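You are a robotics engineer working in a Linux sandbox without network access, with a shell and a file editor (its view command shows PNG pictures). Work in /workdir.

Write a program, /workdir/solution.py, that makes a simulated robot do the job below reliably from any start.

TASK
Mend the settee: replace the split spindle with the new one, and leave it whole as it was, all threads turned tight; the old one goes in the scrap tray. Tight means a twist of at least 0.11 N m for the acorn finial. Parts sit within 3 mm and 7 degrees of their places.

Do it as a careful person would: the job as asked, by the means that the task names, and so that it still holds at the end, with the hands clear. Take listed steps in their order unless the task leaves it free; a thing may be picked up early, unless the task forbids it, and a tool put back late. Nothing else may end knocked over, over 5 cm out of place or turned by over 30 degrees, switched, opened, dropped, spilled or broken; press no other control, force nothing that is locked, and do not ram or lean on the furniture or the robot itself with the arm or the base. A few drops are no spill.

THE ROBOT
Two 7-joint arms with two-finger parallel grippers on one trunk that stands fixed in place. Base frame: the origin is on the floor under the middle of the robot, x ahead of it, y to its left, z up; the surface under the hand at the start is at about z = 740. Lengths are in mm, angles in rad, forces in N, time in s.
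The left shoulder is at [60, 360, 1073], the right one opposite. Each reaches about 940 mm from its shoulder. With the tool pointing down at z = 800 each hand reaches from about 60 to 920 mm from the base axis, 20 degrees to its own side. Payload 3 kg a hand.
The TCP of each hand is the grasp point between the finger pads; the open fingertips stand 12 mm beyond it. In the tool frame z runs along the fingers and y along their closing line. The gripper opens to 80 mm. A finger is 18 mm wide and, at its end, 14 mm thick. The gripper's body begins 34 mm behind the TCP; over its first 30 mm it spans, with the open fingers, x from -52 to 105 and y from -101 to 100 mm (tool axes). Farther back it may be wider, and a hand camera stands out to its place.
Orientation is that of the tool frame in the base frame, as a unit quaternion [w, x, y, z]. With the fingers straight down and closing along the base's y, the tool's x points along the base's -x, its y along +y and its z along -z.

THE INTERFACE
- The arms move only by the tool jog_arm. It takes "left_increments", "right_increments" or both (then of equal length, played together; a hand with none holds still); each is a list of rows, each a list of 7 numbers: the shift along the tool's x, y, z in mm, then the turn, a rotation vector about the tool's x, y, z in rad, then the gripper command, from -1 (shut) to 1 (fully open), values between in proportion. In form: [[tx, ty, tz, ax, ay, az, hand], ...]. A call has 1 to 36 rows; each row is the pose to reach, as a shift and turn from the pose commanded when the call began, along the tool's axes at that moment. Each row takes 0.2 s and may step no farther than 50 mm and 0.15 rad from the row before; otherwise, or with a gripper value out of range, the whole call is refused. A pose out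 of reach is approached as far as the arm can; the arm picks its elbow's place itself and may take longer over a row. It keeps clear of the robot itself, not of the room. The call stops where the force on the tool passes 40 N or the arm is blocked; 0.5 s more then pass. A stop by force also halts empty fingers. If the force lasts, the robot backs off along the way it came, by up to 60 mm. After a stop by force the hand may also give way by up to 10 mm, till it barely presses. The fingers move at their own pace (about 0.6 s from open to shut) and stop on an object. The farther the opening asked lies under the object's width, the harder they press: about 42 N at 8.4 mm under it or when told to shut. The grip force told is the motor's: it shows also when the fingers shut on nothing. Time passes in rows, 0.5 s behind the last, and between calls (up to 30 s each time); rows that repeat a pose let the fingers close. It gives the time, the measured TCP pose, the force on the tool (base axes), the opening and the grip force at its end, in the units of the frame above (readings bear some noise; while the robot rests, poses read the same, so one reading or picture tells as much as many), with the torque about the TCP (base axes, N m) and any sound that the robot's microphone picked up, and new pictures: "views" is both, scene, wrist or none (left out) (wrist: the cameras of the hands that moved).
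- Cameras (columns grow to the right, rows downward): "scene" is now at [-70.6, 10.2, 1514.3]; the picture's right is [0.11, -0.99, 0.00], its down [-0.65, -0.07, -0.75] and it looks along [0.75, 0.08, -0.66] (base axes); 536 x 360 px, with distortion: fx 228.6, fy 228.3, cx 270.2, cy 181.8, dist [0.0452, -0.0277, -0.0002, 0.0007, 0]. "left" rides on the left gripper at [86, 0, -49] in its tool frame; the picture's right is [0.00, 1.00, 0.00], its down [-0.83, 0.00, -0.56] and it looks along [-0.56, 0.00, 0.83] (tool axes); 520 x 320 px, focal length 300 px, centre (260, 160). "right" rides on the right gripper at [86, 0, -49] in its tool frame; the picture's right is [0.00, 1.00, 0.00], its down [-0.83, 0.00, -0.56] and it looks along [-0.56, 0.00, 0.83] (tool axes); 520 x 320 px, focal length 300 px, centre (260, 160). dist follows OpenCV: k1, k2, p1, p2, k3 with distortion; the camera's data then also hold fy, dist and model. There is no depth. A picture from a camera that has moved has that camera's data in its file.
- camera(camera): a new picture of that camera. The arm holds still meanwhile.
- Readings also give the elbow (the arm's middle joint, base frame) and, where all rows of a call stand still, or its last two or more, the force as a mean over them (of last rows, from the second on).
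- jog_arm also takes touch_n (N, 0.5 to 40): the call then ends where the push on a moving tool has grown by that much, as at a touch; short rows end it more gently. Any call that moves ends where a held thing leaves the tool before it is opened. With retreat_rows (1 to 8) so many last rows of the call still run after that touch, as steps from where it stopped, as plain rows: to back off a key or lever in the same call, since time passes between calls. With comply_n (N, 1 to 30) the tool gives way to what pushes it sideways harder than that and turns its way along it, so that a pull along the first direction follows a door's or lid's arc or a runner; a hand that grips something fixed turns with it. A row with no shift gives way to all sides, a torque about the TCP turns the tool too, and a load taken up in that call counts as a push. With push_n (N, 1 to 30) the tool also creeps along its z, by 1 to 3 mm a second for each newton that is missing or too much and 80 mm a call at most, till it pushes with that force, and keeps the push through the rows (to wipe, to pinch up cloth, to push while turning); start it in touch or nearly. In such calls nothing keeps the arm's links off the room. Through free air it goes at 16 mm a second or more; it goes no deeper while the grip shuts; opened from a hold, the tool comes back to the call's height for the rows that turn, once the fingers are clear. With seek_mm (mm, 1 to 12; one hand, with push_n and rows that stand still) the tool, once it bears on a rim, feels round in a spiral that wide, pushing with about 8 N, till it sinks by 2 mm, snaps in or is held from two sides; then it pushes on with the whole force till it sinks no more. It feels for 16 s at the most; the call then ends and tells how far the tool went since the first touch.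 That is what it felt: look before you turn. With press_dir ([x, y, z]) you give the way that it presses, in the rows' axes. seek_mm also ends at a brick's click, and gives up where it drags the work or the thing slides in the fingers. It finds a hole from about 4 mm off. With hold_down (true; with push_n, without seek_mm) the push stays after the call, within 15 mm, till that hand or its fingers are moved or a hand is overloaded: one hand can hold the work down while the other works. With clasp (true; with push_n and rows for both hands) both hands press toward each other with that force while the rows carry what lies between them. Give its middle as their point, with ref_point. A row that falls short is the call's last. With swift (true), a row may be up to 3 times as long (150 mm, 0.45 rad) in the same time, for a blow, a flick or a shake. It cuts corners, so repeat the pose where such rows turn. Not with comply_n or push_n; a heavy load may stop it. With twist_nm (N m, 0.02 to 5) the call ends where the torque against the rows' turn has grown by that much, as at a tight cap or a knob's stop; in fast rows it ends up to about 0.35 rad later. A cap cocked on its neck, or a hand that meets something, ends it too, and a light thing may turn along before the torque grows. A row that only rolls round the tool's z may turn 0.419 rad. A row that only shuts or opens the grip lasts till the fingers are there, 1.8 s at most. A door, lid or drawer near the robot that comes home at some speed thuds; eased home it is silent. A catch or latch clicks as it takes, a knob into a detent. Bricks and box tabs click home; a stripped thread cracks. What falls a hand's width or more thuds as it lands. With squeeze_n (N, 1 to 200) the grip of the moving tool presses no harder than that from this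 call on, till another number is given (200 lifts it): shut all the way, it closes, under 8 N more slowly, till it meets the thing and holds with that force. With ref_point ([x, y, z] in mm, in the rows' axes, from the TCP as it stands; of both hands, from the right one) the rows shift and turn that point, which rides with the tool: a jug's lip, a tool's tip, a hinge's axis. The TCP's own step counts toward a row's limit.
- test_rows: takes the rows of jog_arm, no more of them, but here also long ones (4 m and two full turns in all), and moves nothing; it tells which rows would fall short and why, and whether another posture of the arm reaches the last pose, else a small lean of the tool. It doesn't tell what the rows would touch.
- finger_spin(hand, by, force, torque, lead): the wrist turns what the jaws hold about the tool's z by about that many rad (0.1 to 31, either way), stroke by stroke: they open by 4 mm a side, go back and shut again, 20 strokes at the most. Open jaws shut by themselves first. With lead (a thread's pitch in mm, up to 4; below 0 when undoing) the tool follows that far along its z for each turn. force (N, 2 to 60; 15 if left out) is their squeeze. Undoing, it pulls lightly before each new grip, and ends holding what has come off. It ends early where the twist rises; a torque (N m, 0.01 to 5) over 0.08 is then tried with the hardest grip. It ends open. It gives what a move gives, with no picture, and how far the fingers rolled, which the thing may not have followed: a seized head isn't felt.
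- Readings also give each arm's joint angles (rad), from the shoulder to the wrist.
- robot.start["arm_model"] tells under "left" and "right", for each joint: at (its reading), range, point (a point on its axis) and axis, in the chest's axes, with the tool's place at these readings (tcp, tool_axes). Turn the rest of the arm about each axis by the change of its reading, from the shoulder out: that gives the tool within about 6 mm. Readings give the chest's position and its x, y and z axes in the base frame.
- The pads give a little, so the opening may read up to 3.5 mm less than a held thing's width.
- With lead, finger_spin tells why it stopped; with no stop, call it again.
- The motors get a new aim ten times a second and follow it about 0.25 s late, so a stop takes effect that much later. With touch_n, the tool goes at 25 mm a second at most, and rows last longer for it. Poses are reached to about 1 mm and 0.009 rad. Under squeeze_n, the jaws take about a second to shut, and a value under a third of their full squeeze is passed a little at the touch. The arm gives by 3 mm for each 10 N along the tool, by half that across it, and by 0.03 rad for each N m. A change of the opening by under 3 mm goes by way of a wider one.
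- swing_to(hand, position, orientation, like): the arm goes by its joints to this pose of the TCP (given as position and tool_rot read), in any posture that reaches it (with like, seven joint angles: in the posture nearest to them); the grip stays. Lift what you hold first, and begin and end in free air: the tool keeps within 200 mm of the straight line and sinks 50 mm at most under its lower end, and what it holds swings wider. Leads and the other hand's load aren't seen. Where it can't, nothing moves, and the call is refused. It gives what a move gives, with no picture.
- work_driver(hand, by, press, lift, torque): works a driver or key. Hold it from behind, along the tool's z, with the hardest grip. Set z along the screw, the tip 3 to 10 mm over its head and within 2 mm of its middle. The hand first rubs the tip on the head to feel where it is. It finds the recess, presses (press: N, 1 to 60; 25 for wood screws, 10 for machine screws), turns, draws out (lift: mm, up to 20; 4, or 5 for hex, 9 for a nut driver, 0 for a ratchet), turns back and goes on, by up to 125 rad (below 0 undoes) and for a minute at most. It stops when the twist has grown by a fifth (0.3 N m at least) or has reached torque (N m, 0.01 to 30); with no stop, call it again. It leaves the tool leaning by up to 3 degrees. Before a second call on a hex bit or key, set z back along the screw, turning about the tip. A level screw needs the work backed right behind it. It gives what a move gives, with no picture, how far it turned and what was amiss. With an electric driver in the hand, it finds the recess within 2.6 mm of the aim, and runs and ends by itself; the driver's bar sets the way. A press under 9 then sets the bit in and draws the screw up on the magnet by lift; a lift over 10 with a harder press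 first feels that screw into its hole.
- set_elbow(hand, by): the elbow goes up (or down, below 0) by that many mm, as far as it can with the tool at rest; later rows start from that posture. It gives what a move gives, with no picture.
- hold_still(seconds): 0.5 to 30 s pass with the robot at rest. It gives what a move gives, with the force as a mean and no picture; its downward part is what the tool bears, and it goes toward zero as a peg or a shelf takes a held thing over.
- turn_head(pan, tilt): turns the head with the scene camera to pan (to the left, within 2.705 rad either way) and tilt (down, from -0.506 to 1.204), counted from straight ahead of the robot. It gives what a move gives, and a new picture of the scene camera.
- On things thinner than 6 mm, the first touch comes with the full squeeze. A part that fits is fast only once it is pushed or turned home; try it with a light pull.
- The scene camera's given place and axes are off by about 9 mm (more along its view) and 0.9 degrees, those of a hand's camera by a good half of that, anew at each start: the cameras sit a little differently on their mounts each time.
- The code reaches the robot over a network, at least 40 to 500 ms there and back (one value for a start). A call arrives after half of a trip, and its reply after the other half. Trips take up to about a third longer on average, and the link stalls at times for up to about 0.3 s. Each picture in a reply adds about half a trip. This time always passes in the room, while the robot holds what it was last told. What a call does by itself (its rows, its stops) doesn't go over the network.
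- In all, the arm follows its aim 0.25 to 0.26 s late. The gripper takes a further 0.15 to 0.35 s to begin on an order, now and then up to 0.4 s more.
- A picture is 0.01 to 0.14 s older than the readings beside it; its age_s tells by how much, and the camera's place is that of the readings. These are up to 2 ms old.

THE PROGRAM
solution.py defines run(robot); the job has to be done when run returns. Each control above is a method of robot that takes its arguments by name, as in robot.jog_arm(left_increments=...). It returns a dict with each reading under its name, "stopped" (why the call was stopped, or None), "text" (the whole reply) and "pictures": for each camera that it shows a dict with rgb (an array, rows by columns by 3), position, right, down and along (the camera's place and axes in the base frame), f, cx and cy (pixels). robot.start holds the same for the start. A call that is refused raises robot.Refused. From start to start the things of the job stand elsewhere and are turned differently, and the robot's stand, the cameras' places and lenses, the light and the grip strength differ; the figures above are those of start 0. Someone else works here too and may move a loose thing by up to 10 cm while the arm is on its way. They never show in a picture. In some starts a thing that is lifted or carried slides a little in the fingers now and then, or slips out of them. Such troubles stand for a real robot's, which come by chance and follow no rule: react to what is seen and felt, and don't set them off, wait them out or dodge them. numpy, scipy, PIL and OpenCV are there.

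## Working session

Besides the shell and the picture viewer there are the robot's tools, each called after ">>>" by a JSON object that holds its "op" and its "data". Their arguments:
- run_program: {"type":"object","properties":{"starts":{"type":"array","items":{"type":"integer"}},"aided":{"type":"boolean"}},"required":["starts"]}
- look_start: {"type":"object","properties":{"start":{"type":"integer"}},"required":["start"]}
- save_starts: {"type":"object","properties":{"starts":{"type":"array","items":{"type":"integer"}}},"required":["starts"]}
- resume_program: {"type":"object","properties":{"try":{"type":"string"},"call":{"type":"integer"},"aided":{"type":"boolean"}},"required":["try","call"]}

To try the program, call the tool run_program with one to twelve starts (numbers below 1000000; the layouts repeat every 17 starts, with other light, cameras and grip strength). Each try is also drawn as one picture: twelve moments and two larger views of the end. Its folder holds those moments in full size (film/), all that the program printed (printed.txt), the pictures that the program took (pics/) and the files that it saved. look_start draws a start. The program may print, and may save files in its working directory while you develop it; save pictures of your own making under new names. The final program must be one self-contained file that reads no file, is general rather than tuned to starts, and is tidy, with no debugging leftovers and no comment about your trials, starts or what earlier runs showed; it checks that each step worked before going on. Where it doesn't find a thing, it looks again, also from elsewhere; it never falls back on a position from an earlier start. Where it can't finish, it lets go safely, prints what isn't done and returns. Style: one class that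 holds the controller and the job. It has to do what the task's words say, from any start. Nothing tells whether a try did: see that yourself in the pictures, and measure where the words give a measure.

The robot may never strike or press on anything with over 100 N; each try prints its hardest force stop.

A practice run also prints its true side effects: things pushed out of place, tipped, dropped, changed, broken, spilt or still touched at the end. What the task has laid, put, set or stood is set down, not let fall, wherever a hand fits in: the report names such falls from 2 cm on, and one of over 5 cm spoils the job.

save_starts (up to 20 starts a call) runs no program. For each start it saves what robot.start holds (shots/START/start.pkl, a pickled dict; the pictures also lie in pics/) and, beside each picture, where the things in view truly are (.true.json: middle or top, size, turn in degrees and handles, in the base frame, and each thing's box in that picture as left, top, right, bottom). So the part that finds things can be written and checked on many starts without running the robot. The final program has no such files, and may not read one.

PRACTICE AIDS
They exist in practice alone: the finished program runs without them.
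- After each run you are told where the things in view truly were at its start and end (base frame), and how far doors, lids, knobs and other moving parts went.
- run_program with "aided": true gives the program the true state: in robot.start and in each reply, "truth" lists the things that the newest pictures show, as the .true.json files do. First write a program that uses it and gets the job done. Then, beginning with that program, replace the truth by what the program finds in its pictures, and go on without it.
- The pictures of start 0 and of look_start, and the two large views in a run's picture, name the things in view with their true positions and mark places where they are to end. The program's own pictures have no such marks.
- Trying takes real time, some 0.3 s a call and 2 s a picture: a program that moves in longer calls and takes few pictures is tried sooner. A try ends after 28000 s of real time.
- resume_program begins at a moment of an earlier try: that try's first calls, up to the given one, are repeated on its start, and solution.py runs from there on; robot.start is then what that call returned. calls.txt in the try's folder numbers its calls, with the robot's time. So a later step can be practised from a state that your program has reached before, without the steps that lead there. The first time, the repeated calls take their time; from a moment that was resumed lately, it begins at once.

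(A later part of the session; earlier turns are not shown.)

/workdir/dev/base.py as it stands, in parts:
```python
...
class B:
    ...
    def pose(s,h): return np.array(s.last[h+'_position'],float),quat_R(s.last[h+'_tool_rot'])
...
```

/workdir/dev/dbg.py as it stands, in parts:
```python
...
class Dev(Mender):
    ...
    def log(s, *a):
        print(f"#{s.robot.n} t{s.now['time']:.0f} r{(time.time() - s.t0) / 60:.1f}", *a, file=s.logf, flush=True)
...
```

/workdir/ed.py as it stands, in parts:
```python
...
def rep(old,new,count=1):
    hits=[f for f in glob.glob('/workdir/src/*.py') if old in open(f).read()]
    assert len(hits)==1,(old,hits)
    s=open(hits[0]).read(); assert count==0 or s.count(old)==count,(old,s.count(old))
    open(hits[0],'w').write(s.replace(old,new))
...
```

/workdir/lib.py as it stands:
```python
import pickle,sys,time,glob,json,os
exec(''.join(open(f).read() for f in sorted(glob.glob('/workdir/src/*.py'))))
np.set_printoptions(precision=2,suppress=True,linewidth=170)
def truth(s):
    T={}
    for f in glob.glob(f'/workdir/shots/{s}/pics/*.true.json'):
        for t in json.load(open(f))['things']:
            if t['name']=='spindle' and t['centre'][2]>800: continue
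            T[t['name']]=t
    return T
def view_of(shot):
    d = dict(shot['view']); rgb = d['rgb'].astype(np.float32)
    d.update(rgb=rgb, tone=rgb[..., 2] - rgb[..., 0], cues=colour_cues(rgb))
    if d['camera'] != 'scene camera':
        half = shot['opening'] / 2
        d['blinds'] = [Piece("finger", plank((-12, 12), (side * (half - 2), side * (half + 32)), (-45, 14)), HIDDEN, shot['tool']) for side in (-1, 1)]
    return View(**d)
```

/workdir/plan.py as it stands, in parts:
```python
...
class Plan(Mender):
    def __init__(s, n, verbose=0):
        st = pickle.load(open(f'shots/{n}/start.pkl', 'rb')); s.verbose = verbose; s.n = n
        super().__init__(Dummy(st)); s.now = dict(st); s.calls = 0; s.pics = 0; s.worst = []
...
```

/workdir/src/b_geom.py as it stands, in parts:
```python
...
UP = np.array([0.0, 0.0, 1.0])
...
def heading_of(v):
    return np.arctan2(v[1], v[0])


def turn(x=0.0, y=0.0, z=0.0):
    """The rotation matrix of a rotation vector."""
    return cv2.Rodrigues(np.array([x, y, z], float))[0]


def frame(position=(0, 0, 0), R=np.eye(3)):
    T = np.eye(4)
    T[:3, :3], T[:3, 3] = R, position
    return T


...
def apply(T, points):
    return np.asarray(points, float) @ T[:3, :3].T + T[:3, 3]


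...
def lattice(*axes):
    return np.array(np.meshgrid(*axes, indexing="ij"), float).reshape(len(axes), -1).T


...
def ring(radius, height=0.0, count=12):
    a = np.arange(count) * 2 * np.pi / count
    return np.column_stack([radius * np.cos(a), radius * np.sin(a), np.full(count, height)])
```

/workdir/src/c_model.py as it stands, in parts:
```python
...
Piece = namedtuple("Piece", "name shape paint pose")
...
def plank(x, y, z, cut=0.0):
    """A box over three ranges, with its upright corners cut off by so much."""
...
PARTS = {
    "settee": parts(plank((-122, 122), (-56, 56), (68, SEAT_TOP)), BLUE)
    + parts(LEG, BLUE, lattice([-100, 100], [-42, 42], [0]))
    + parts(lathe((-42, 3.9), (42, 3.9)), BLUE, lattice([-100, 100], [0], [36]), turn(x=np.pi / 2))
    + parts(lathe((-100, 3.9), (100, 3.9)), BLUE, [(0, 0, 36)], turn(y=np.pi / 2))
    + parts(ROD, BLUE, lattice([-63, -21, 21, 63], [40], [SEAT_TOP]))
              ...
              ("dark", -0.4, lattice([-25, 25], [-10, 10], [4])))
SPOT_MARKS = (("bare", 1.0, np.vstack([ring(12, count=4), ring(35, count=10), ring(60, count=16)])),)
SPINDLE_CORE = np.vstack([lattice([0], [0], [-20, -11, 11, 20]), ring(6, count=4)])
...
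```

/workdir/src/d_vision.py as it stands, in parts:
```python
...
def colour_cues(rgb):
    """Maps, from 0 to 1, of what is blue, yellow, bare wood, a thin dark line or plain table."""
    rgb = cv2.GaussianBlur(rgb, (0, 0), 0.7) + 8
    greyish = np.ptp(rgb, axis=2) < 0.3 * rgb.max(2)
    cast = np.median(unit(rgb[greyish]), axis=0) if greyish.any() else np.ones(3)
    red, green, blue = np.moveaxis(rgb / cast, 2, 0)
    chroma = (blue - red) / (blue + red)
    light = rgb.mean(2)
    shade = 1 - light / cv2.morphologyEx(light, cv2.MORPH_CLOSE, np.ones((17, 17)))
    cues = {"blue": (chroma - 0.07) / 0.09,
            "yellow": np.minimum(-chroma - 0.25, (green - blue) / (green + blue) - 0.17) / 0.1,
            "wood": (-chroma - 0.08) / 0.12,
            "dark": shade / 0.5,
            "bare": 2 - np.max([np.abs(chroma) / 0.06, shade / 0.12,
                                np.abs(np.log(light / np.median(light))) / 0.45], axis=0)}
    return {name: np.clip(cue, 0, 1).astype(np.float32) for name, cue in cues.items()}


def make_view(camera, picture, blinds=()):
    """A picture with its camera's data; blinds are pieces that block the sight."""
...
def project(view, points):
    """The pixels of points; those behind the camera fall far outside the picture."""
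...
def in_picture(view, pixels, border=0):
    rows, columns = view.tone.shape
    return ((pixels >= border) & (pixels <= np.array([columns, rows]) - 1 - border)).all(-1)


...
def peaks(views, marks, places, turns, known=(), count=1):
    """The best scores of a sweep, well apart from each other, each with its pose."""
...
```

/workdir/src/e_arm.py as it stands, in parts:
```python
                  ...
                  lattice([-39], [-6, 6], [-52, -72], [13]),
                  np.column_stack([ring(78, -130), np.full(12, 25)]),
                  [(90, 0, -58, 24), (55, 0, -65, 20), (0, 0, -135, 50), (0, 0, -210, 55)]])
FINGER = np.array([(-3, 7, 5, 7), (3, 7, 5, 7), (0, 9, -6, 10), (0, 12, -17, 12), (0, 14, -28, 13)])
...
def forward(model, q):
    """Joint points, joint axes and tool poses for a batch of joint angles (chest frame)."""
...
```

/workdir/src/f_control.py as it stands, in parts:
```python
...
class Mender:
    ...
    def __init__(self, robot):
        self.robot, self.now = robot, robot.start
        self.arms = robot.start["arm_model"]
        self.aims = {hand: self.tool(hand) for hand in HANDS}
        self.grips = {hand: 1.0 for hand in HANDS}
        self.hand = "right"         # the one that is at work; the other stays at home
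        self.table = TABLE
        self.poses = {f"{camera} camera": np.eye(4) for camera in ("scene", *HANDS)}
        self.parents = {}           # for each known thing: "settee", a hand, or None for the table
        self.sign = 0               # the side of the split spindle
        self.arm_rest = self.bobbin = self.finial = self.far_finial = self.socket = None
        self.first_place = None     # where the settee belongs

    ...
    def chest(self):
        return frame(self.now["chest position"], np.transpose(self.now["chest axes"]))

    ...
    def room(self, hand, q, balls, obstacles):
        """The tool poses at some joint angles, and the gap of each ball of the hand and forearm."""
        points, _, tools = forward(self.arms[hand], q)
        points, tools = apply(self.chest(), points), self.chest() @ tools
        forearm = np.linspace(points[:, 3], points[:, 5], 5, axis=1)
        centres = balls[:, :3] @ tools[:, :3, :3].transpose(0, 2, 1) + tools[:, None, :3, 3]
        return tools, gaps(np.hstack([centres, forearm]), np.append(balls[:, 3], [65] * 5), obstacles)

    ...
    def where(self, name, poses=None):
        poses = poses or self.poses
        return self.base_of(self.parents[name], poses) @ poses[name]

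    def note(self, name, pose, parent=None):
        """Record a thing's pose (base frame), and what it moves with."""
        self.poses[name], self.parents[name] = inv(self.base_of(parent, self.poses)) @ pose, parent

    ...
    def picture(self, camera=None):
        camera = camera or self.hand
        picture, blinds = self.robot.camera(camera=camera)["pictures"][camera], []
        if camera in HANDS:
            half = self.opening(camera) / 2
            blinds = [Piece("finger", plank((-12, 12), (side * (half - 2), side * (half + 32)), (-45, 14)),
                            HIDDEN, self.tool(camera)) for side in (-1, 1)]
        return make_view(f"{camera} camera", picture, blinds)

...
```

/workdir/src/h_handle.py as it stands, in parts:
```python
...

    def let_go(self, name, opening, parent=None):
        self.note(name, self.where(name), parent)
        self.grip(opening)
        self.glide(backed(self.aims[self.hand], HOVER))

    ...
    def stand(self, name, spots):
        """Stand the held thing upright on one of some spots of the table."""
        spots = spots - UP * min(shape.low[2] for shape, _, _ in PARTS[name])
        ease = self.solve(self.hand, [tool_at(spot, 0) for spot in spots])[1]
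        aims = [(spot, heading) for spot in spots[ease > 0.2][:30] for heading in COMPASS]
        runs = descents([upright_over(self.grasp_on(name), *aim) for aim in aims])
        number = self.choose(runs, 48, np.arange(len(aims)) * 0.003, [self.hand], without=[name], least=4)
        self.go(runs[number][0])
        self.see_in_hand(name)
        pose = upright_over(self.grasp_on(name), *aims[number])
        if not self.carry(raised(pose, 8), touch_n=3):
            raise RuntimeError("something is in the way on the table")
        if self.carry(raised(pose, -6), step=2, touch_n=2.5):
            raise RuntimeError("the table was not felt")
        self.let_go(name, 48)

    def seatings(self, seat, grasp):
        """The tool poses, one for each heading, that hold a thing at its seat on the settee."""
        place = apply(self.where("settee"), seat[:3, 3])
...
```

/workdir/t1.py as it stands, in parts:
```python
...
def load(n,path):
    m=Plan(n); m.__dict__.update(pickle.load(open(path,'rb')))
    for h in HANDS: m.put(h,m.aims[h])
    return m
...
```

```bash
cd /workdir && cat > t4.py <<'E'
from lib import *
ims=[]
for n in (5,9,14,16,0,12,3,10):
    st=pickle.load(open(f'shots/{n}/start.pkl','rb')); v=make_view('scene',st['pictures']['scene'])
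    X,Y=np.meshgrid(np.arange(1100,280,-2.5),np.arange(600,-450,-2.5),indexing='ij')
    px=project(v,np.stack([X,Y,X*0+740],-1)).astype(np.float32)
    im=cv2.remap(v.rgb,px[...,0],px[...,1],cv2.INTER_CUBIC); im=np.clip(im*140/np.median(im),0,255).astype(np.uint8)[...,::-1].copy()
    for x in (800,900,1000): cv2.line(im,(0,int((1100-x)/2.5)),(30,int((1100-x)/2.5)),(0,0,255)); cv2.line(im,(380,int((1100-x)/2.5)),(420,int((1100-x)/2.5)),(0,0,255))
    cv2.putText(im,str(n),(5,315),0,0.7,(0,0,255),2); ims.append(im)
cv2.imwrite('v/s.png',np.vstack([np.hstack(ims[:4]),np.hstack(ims[4:])]))
E
python3 t4.py
```

```text
(no output)
```

View /workdir/v/s.png

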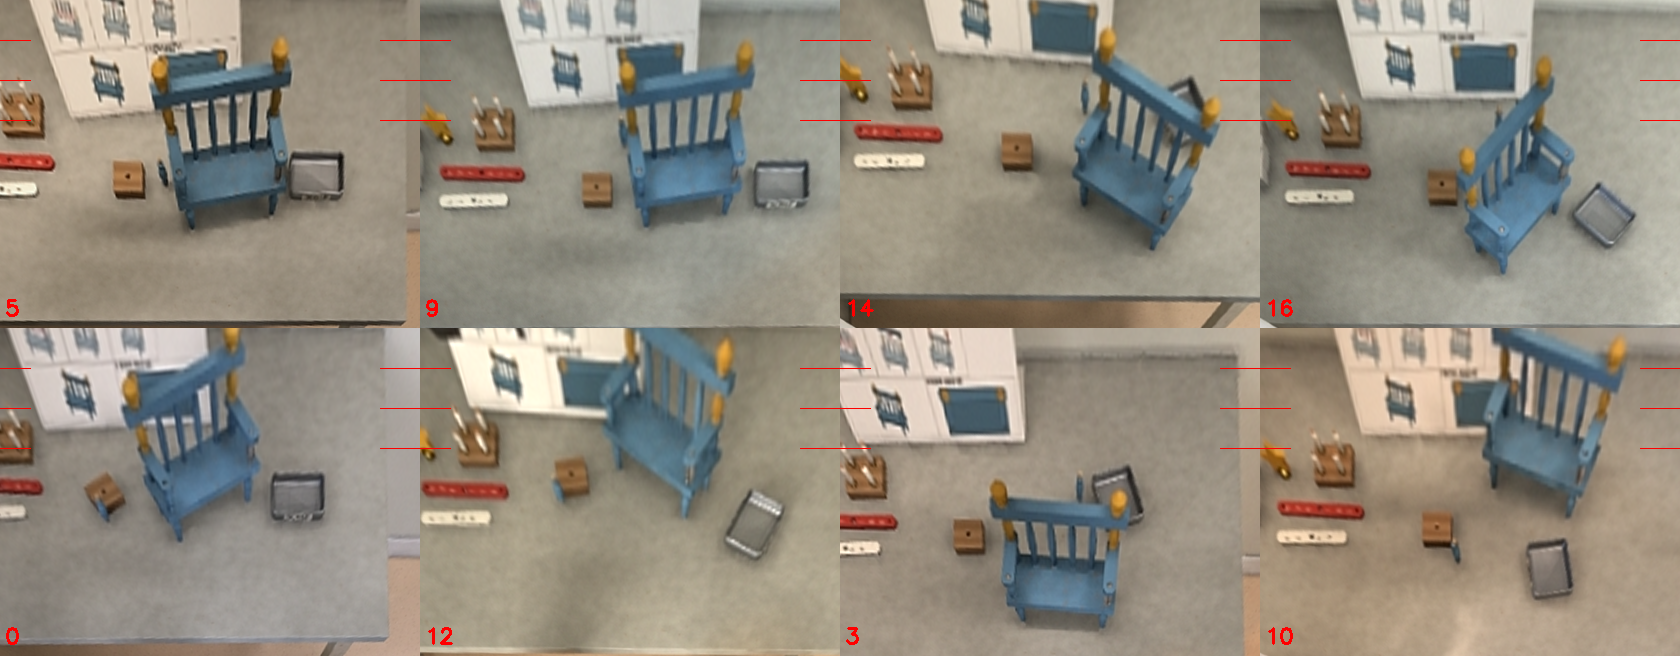

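```bash
cd /workdir && ls runs/021_start0/film runs/021_start14/film; python3 - <<'E'
import cv2,glob,numpy as np
fs=sorted(glob.glob('/workdir/runs/021_start14/film/*.png'))
ims=[cv2.imread(f) for f in fs]; print([i.shape for i in ims])
sel=[ims[k] for k in (2,4,len(ims)-2,len(ims)-1)]
sel=[cv2.resize(i,(800,int(800*i.shape[0]/i.shape[1]))) for i in sel]
h=min(i.shape[0] for i in sel); sel=[i[:h] for i in sel]
cv2.imwrite('/workdir/v/s.png',np.vstack([np.hstack(sel[:2]),np.hstack(sel[2:])]))
E
```

```text
runs/021_start0/film:
00_0s.png
01_6s.png
02_6s.png
03_11s.png
04_18s.png
05_24s.png
06_31s.png
07_37s.png
08_43s.png
09_53s.png
10_60s.png
11_64s.png

runs/021_start14/film:
00_0s.png
01_6s.png
02_23s.png
03_35s.png
04_57s.png
05_70s.png
06_93s.png
07_107s.png
08_128s.png
09_145s.png
10_175s.png
11_187s.png
[(400, 640, 3), (400, 640, 3), (400, 640, 3), (400, 640, 3), (400, 640, 3), (400, 640, 3), (400, 640, 3), (400, 640, 3), (400, 640, 3), (400, 640, 3), (400, 640, 3), (400, 640, 3)]
```

View /workdir/v/s.png

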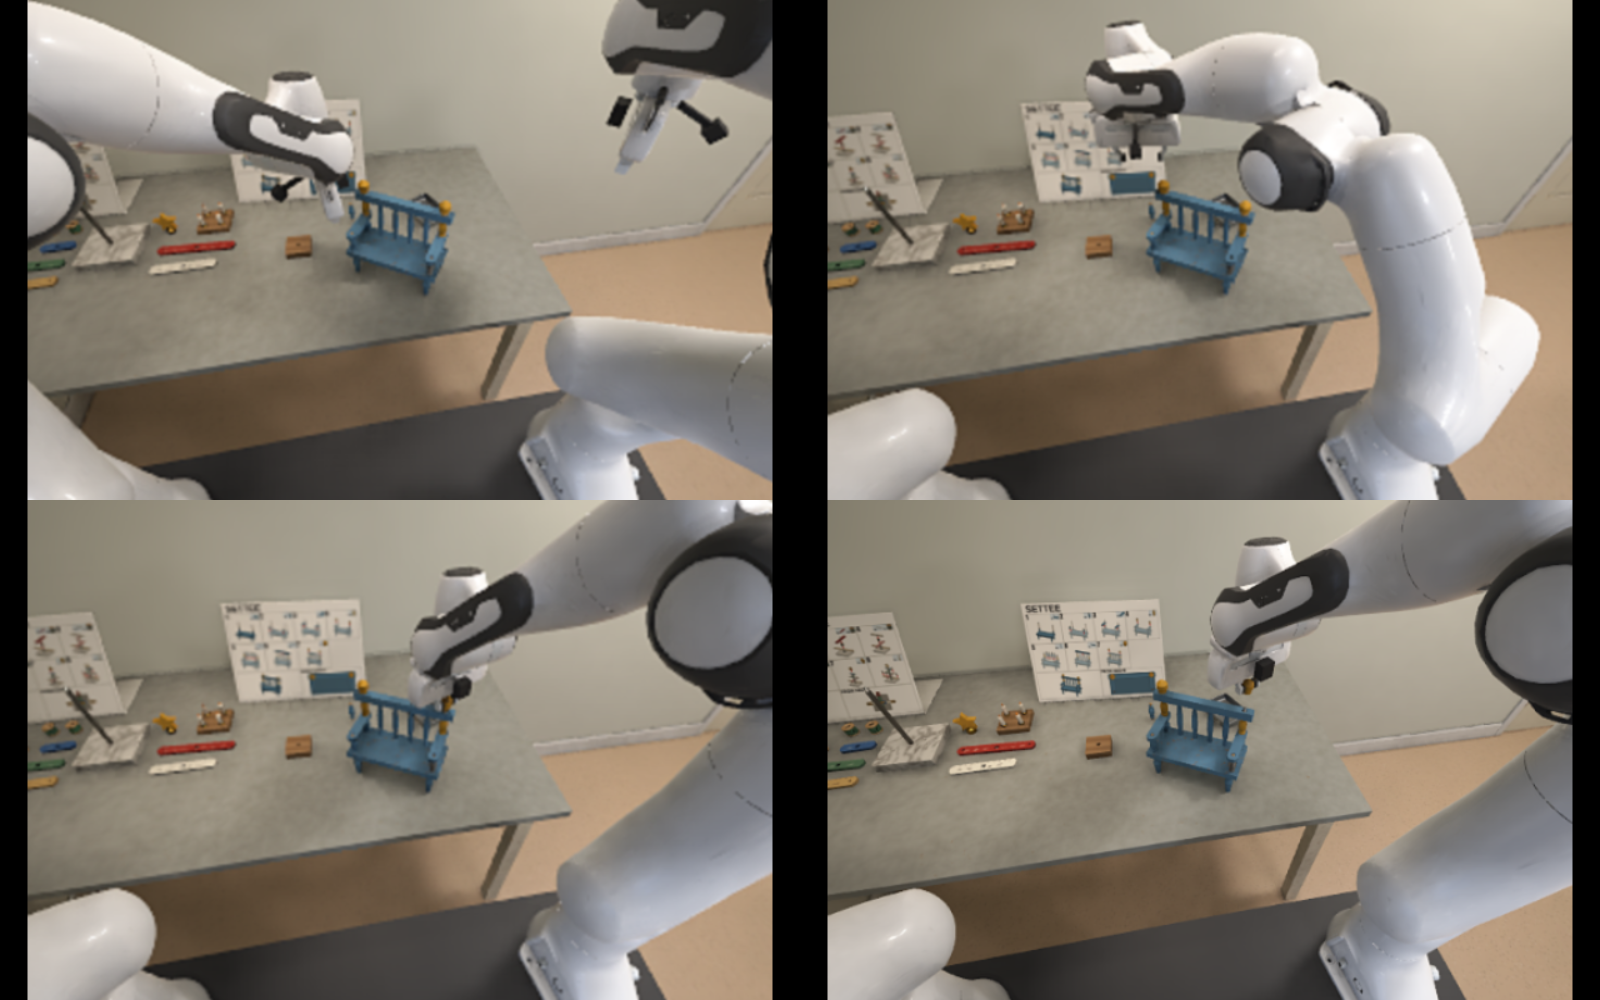

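```bash
cd /workdir && python3 - <<'E'
from ed import *
rep('''                  np.column_stack([ring(78, -130), np.full(12, 25)]),
''','''                  lattice([0], [-62, 62], [-128], [34]),
''')
rep('''        points, _, tools = forward(self.arms[hand], q)
        points, tools = apply(self.chest(), points), self.chest() @ tools
        forearm = np.linspace(points[:, 3], points[:, 5], 5, axis=1)
''','''        points, axes, tools = forward(self.arms[hand], q)
        forearm = np.hstack([np.linspace(points[:, 3], points[:, 5], 5, axis=1),
                             points[:, 5:6] + axes[:, 5:6] * [[-60], [60]]])
        forearm, tools = apply(self.chest(), forearm), self.chest() @ tools
''')
rep("[65] * 5","[65] * 7")
rep('''    def let_go(self, name, opening, parent=None):''','''    def let_go(self, name, opening, parent=None):''')
rep('''        self.let_go(name, 48)

    def seatings''','''        self.let_go(name, 48)
        self.note(name, frame((*self.where(name)[:2, 3], spots[0, 2])))

    def seatings''')
E
python3 - <<'E'
import os; os.chdir('/workdir')
from lib import *
st=pickle.load(open('shots/9/start.pkl','rb')); print({k:np.round(v,2).tolist() for k,v in st['arm_model']['left'].items()})
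S=pickle.load(open('runs/021_start0/shots.pkl','rb'))
ims=[]
for s in S[:16]:
    im=cv2.resize(s['view']['rgb'][...,::-1],(390,240)); cv2.putText(im,str(len(ims)),(4,14),0,0.5,(0,0,255),1); ims.append(im)
cv2.imwrite('v/s.png',np.vstack([np.hstack(ims[i:i+4]) for i in range(0,16,4)]))
E
python3 plan.py 5 9 11 13 16
```

```text
5 FAIL fit the new spindle RuntimeError('no hand can get at the new spindle') ['fit_new_spindle', 'pick_grasp']
9 FAIL fit the new spindle RuntimeError('no hand can get at the new spindle') ['fit_new_spindle', 'pick_grasp']
11 ok 156 34 lllllrrllllll 7s []
13 FAIL put the split spindle in the scrap tray RuntimeError('there is no free way for the arm') ['scrap_split_spindle', 'lay_in_tray', 'go', 'route']
16 FAIL fit the new spindle RuntimeError('no hand can get at the new spindle') ['fit_new_spindle', 'pick_grasp']Traceback (most recent call last):
  File "<stdin>", line 3, in <module>
    return _wrapfunc(a, 'round', decimals=decimals, out=out)
    return _wrapit(obj, method, *args, **kwds)
    result = getattr(arr, method)(*args, **kwds)
numpy._core._exceptions._UFuncOutputCastingError: Cannot cast ufunc 'multiply' output from dtype('float64') to dtype('bool') with casting rule 'same_kind'
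```

View /workdir/v/s.png

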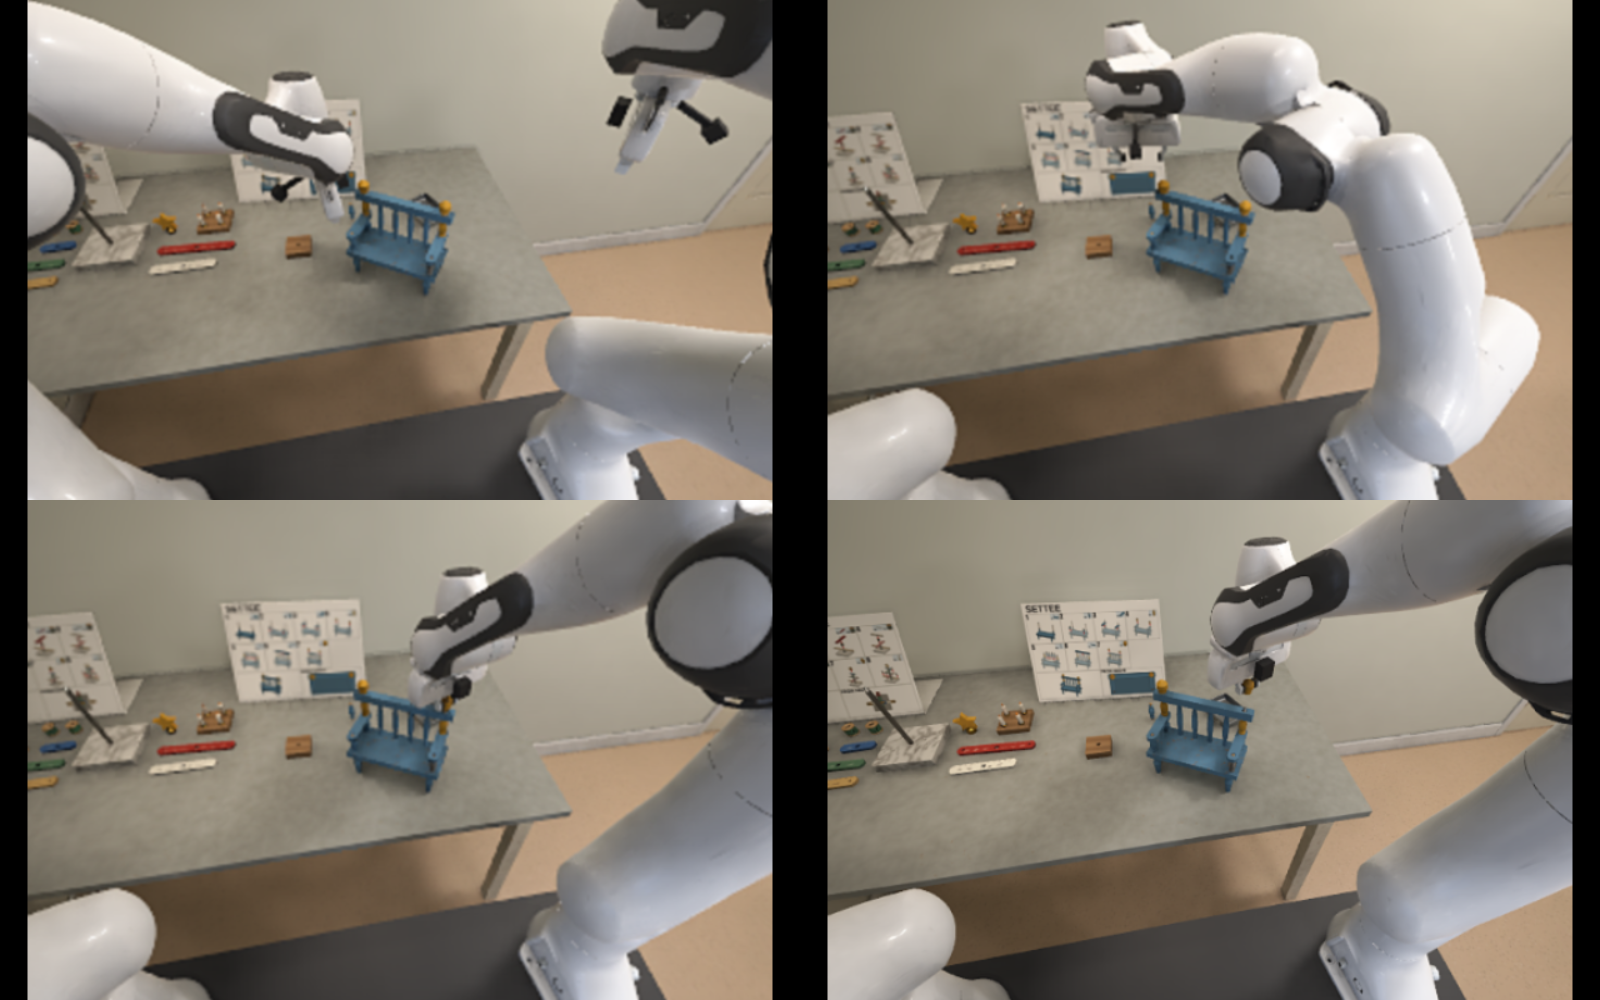

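```bash
cd /workdir && python3 - <<'E'
import os; os.chdir('/workdir')
from lib import *
st=pickle.load(open('shots/9/start.pkl','rb')); print(st['arm_model']['left'])
S=pickle.load(open('runs/021_start0/shots.pkl','rb'))
ims=[]
for s in S[:16]:
    im=cv2.resize(np.ascontiguousarray(s['view']['rgb'][...,::-1]),(390,240)); cv2.putText(im,str(len(ims)),(4,14),0,0.5,(0,0,255),1); ims.append(im)
cv2.imwrite('v/s.png',np.vstack([np.hstack(ims[i:i+4]) for i in range(0,16,4)]))
E
```

```text
{'at': [0.21991, -0.32463, 0.16284, 2.14012, 0.05341, 1.32226, 0.36111], 'range': [[-2.86234, 2.86234], [-1.72788, 1.72788], [-2.86234, 2.86234], [0.10472, 3.03687], [-2.86234, 2.86234], [-0.57596, 3.12414], [-3.64774, 2.07694]], 'point': [[60.0, 360.0, 0.0], [60.0, 360.0, 0.0], [-38.3, 382.0, 299.5], [34.0, 352.1, 325.5], [399.6, 209.3, 310.9], [399.6, 209.3, 310.9], [482.0, 178.2, 203.9]], 'axis': [[0.0, 0.0, -1.0], [0.2181, 0.9759, 0.0], [0.3112, -0.0695, -0.9478], [0.3651, 0.9295, 0.0517], [-0.9068, 0.3425, 0.2459], [0.3533, 0.9355, -0.0001], [-0.0001, 0.0001, 1.0]], 'slides': [False, False, False, False, False, False, False], 'tcp': [482.0, 178.2, 103.9], 'tool_axes': [[-1.0, 0.0, -0.0001], [0.0, 1.0, -0.0001], [0.0001, -0.0001, -1.0]]}
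```

View /workdir/v/s.png

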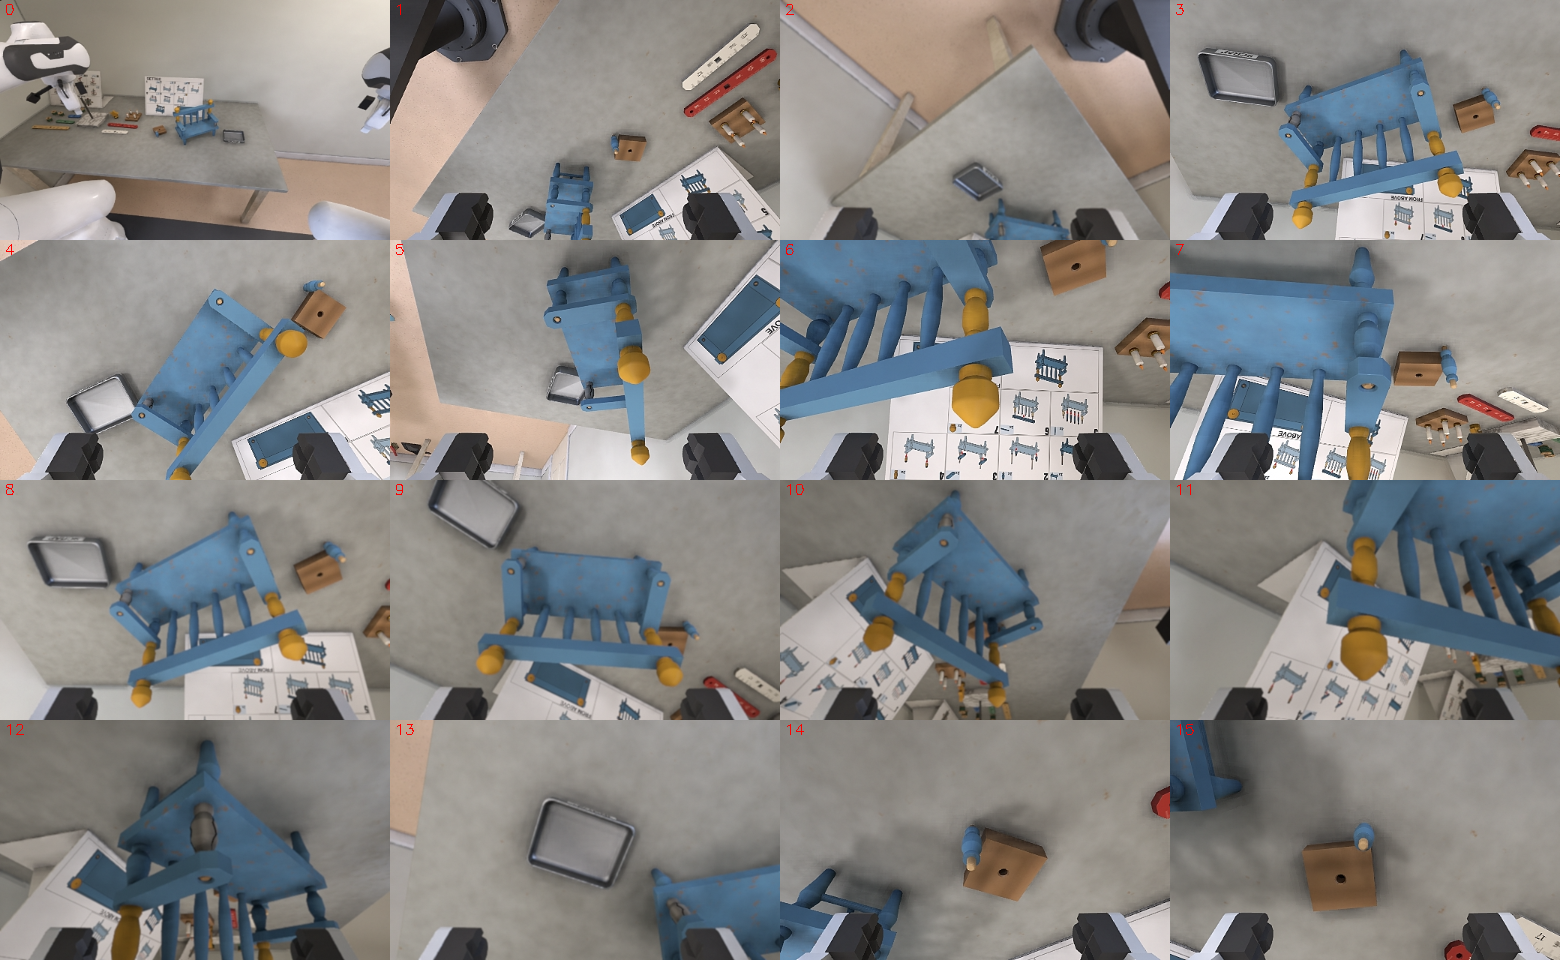

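```bash
cd /workdir && cat > t5.py <<'E'
from lib import *
from scipy.optimize import minimize
S=pickle.load(open('runs/021_start0/shots.pkl','rb')); P=S[-1]['poses']
V=[view_of(s) for s in S]; V=[v._replace(pose=v.pose@P[v.camera]) for v in V]
def rect(v,p,ys,hs):
    x,yaw,lean=p; T=frame((x,200,740),turn(z=yaw)@turn(y=lean))
    H,Y=np.meshgrid(hs,ys,indexing='ij'); px=project(v,apply(T,np.stack([H*0,Y,H],-1))).astype(np.float32)
    return cv2.remap(v.rgb,px[...,0],px[...,1],cv2.INTER_LINEAR), in_picture(v,px,2)
def cost(p):
    ims=[rect(V[k],p,np.arange(-100,230,1.5),np.arange(0,250,1.5)) for k in (1,6,5,4)]
    g=[(cv2.GaussianBlur(i.mean(2),(0,0),B)-cv2.GaussianBlur(i.mean(2),(0,0),3*B),m&(i[...,2]<1.15*i[...,0]+10)) for i,m in ims]; c=0
    for a in range(4):
        for b in range(a):
            m=g[a][1]&g[b][1]
            if m.sum()>500: c-=np.corrcoef(g[a][0][m],g[b][0][m])[0,1]
    return c
B=3
best=min(((cost((x,y,l)),x,y,l) for x in range(820,880,8) for y in (-0.06,0,0.06) for l in np.arange(0.1,0.5,0.07)))
print(best); B=1.5
r=minimize(lambda p:cost(p*[100,1,1]),np.array(best[1:])/[100,1,1],method='Nelder-Mead',options=dict(initial_simplex=np.array(best[1:])/[100,1,1]+np.vstack([np.zeros(3),np.eye(3)*0.03]))); p=r.x*[100,1,1]; print(r.fun,p)
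cv2.imwrite('v/s.png',np.hstack([rect(V[k],p,np.arange(300,-300,-1.5),np.arange(350,-30,-1.5))[0][...,::-1] for k in (0,1,6,10)]).astype(np.uint8))
E
python3 t5.py
```

```text
(np.float64(-1.753213583461702), 876, 0, np.float64(0.45000000000000007))
-3.000007657829072 [883.28   0.03   0.54]
```

View /workdir/v/s.png

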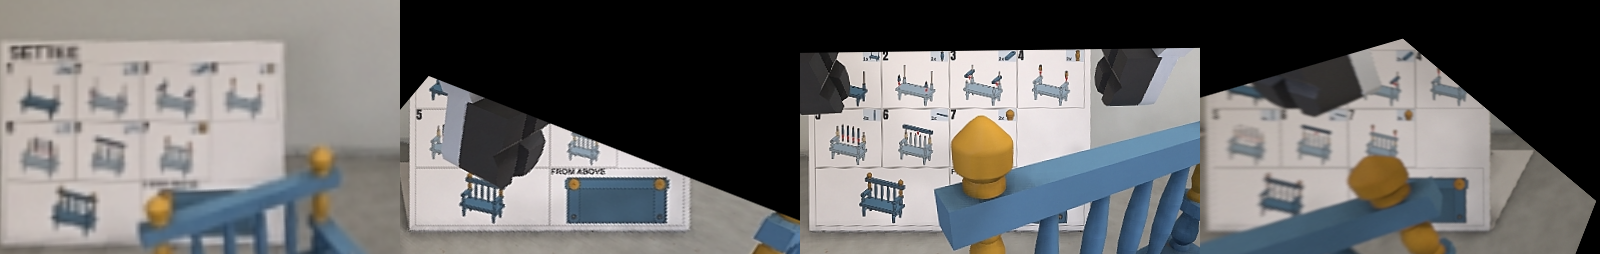

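```bash
cd /workdir && python3 - <<'E'
from ed import *
rep('''    """Maps, from 0 to 1, of what is blue, yellow, bare wood, a thin dark line or plain table."""''',
    '''    """Maps, from 0 to 1, of what is blue, yellow, bare wood, paper, a dark line or plain table."""''')
rep('''    shade = 1 - light / cv2''','''    bright = np.log(light / np.median(light))
    shade = 1 - light / cv2''')
rep('''            "dark": shade / 0.5,
            "bare": 2 - np.max([np.abs(chroma) / 0.06, shade / 0.12,
                                np.abs(np.log(light / np.median(light))) / 0.45], axis=0)}''','''            "paper": np.minimum(bright / 0.5, 2 - np.abs(chroma) / 0.08),
            "dark": shade / 0.5,
            "bare": 2 - np.max([np.abs(chroma) / 0.06, shade / 0.12, np.abs(bright) / 0.45], axis=0)}''')
rep('''SPOT_MARKS =''','''SHEET, SHEET_LEAN = plank((0, 150), (-240, 240), (-100, 310)), frame(R=turn(y=0.52))
SHEET_FOOT = lattice([0], np.linspace(-195, 195, 14), [0])
SHEET_MARKS = (("paper", 0.7, apply(SHEET_LEAN, SHEET_FOOT + 8 * UP)),
               ("paper", 0.3, apply(SHEET_LEAN, lattice([0], [-200, -100, 0, 100, 200], [60, 140, 220]))),
               ("paper", -0.8, SHEET_FOOT - (9, 0, 0)), ("paper", -0.2, lattice([5], [-230, 230], [0])))
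SPOT_MARKS =''')
E
cat > t6.py <<'E'
from lib import *
for d in sorted(glob.glob('runs/0[12]*_start*/shots.pkl')):
    try: S=pickle.load(open(d,'rb')); S[12]['view']['rgb']
    except Exception as e: continue
    P=S[13]['poses']; par=S[13]['parents']
    V=[view_of(s) for s in S[3:13]]; V=[v._replace(pose=v.pose@P[v.camera]) for v in V]
    known=[Piece(n,sh,pa,(P['settee'] if par[n] else np.eye(4))@P[n]@o) for n in par if n!='scrap tray' for sh,pa,o in PARTS[n]]
    t=time.time()
    places=lattice(np.arange(700,1100,8),np.arange(-400,600,25),[740])
    r=peaks(V,SHEET_MARKS,places,[turn(z=a) for a in np.arange(-5,6)*0.05],known,2)
    print(d,[(round(float(s),2),p[:2,3],round(heading_of(p[:3,0]),2)) for s,p in r],round(time.time()-t,1))
for n in range(17):
    st=pickle.load(open(f'shots/{n}/start.pkl','rb')); V=[make_view(c,p) for c,p in st['pictures'].items()]
    r=peaks(V,SHEET_MARKS,places,[turn(z=a) for a in np.arange(-5,6)*0.05],(),1)
    print(n,[(round(float(s),2),p[:2,3],round(heading_of(p[:3,0]),2)) for s,p in r])
E
python3 t6.py
```

```text
runs/016_start0/shots.pkl [(0.53, array([884., 275.]), np.float64(0.05)), (0.48, array([884., 375.]), np.float64(0.0))] 0.9
runs/016_start3/shots.pkl [(0.57, array([836., 325.]), np.float64(-0.05)), (0.51, array([836., 375.]), np.float64(-0.05))] 0.7
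runs/017_start4/shots.pkl [(0.58, array([820., 275.]), np.float64(0.05)), (0.52, array([812., 350.]), np.float64(0.05))] 0.7
runs/021_start0/shots.pkl [(0.53, array([892., 300.]), np.float64(0.0)), (0.46, array([884., 375.]), np.float64(0.0))] 0.7
runs/021_start14/shots.pkl [(0.33, array([924., 150.]), np.float64(-0.1)), (0.32, array([924., 200.]), np.float64(-0.1))] 0.7
runs/021_start3/shots.pkl [(0.57, array([836., 325.]), np.float64(-0.05)), (0.49, array([828., 425.]), np.float64(0.0))] 0.7
runs/021_start4/shots.pkl [(0.58, array([820., 275.]), np.float64(0.05)), (0.53, array([812., 350.]), np.float64(0.05))] 0.7
0 [(0.31, array([876., 275.]), np.float64(0.05))]
1 [(0.34, array([820., 425.]), np.float64(0.0))]
2 [(0.32, array([828., 375.]), np.float64(-0.05))]
3 [(0.4, array([820., 350.]), np.float64(-0.05))]
4 [(0.42, array([828., 275.]), np.float64(0.05))]
5 [(0.2, array([940., 300.]), np.float64(-0.25))]
6 [(0.3, array([876., 175.]), np.float64(0.0))]
7 [(0.28, array([804., 225.]), np.float64(0.15))]
8 [(0.22, array([796., 225.]), np.float64(0.0))]
9 [(0.3, array([852., 200.]), np.float64(0.05))]
10 [(0.22, array([828., 225.]), np.float64(0.1))]
11 [(0.31, array([820., 175.]), np.float64(0.05))]
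12 [(0.29, array([868., 275.]), np.float64(-0.1))]
13 [(0.26, array([812., 125.]), np.float64(0.0))]
14 [(0.19, array([916., 150.]), np.float64(-0.1))]
15 [(0.22, array([828., 425.]), np.float64(0.05))]
16 [(0.27, array([860., 150.]), np.float64(0.0))]
```

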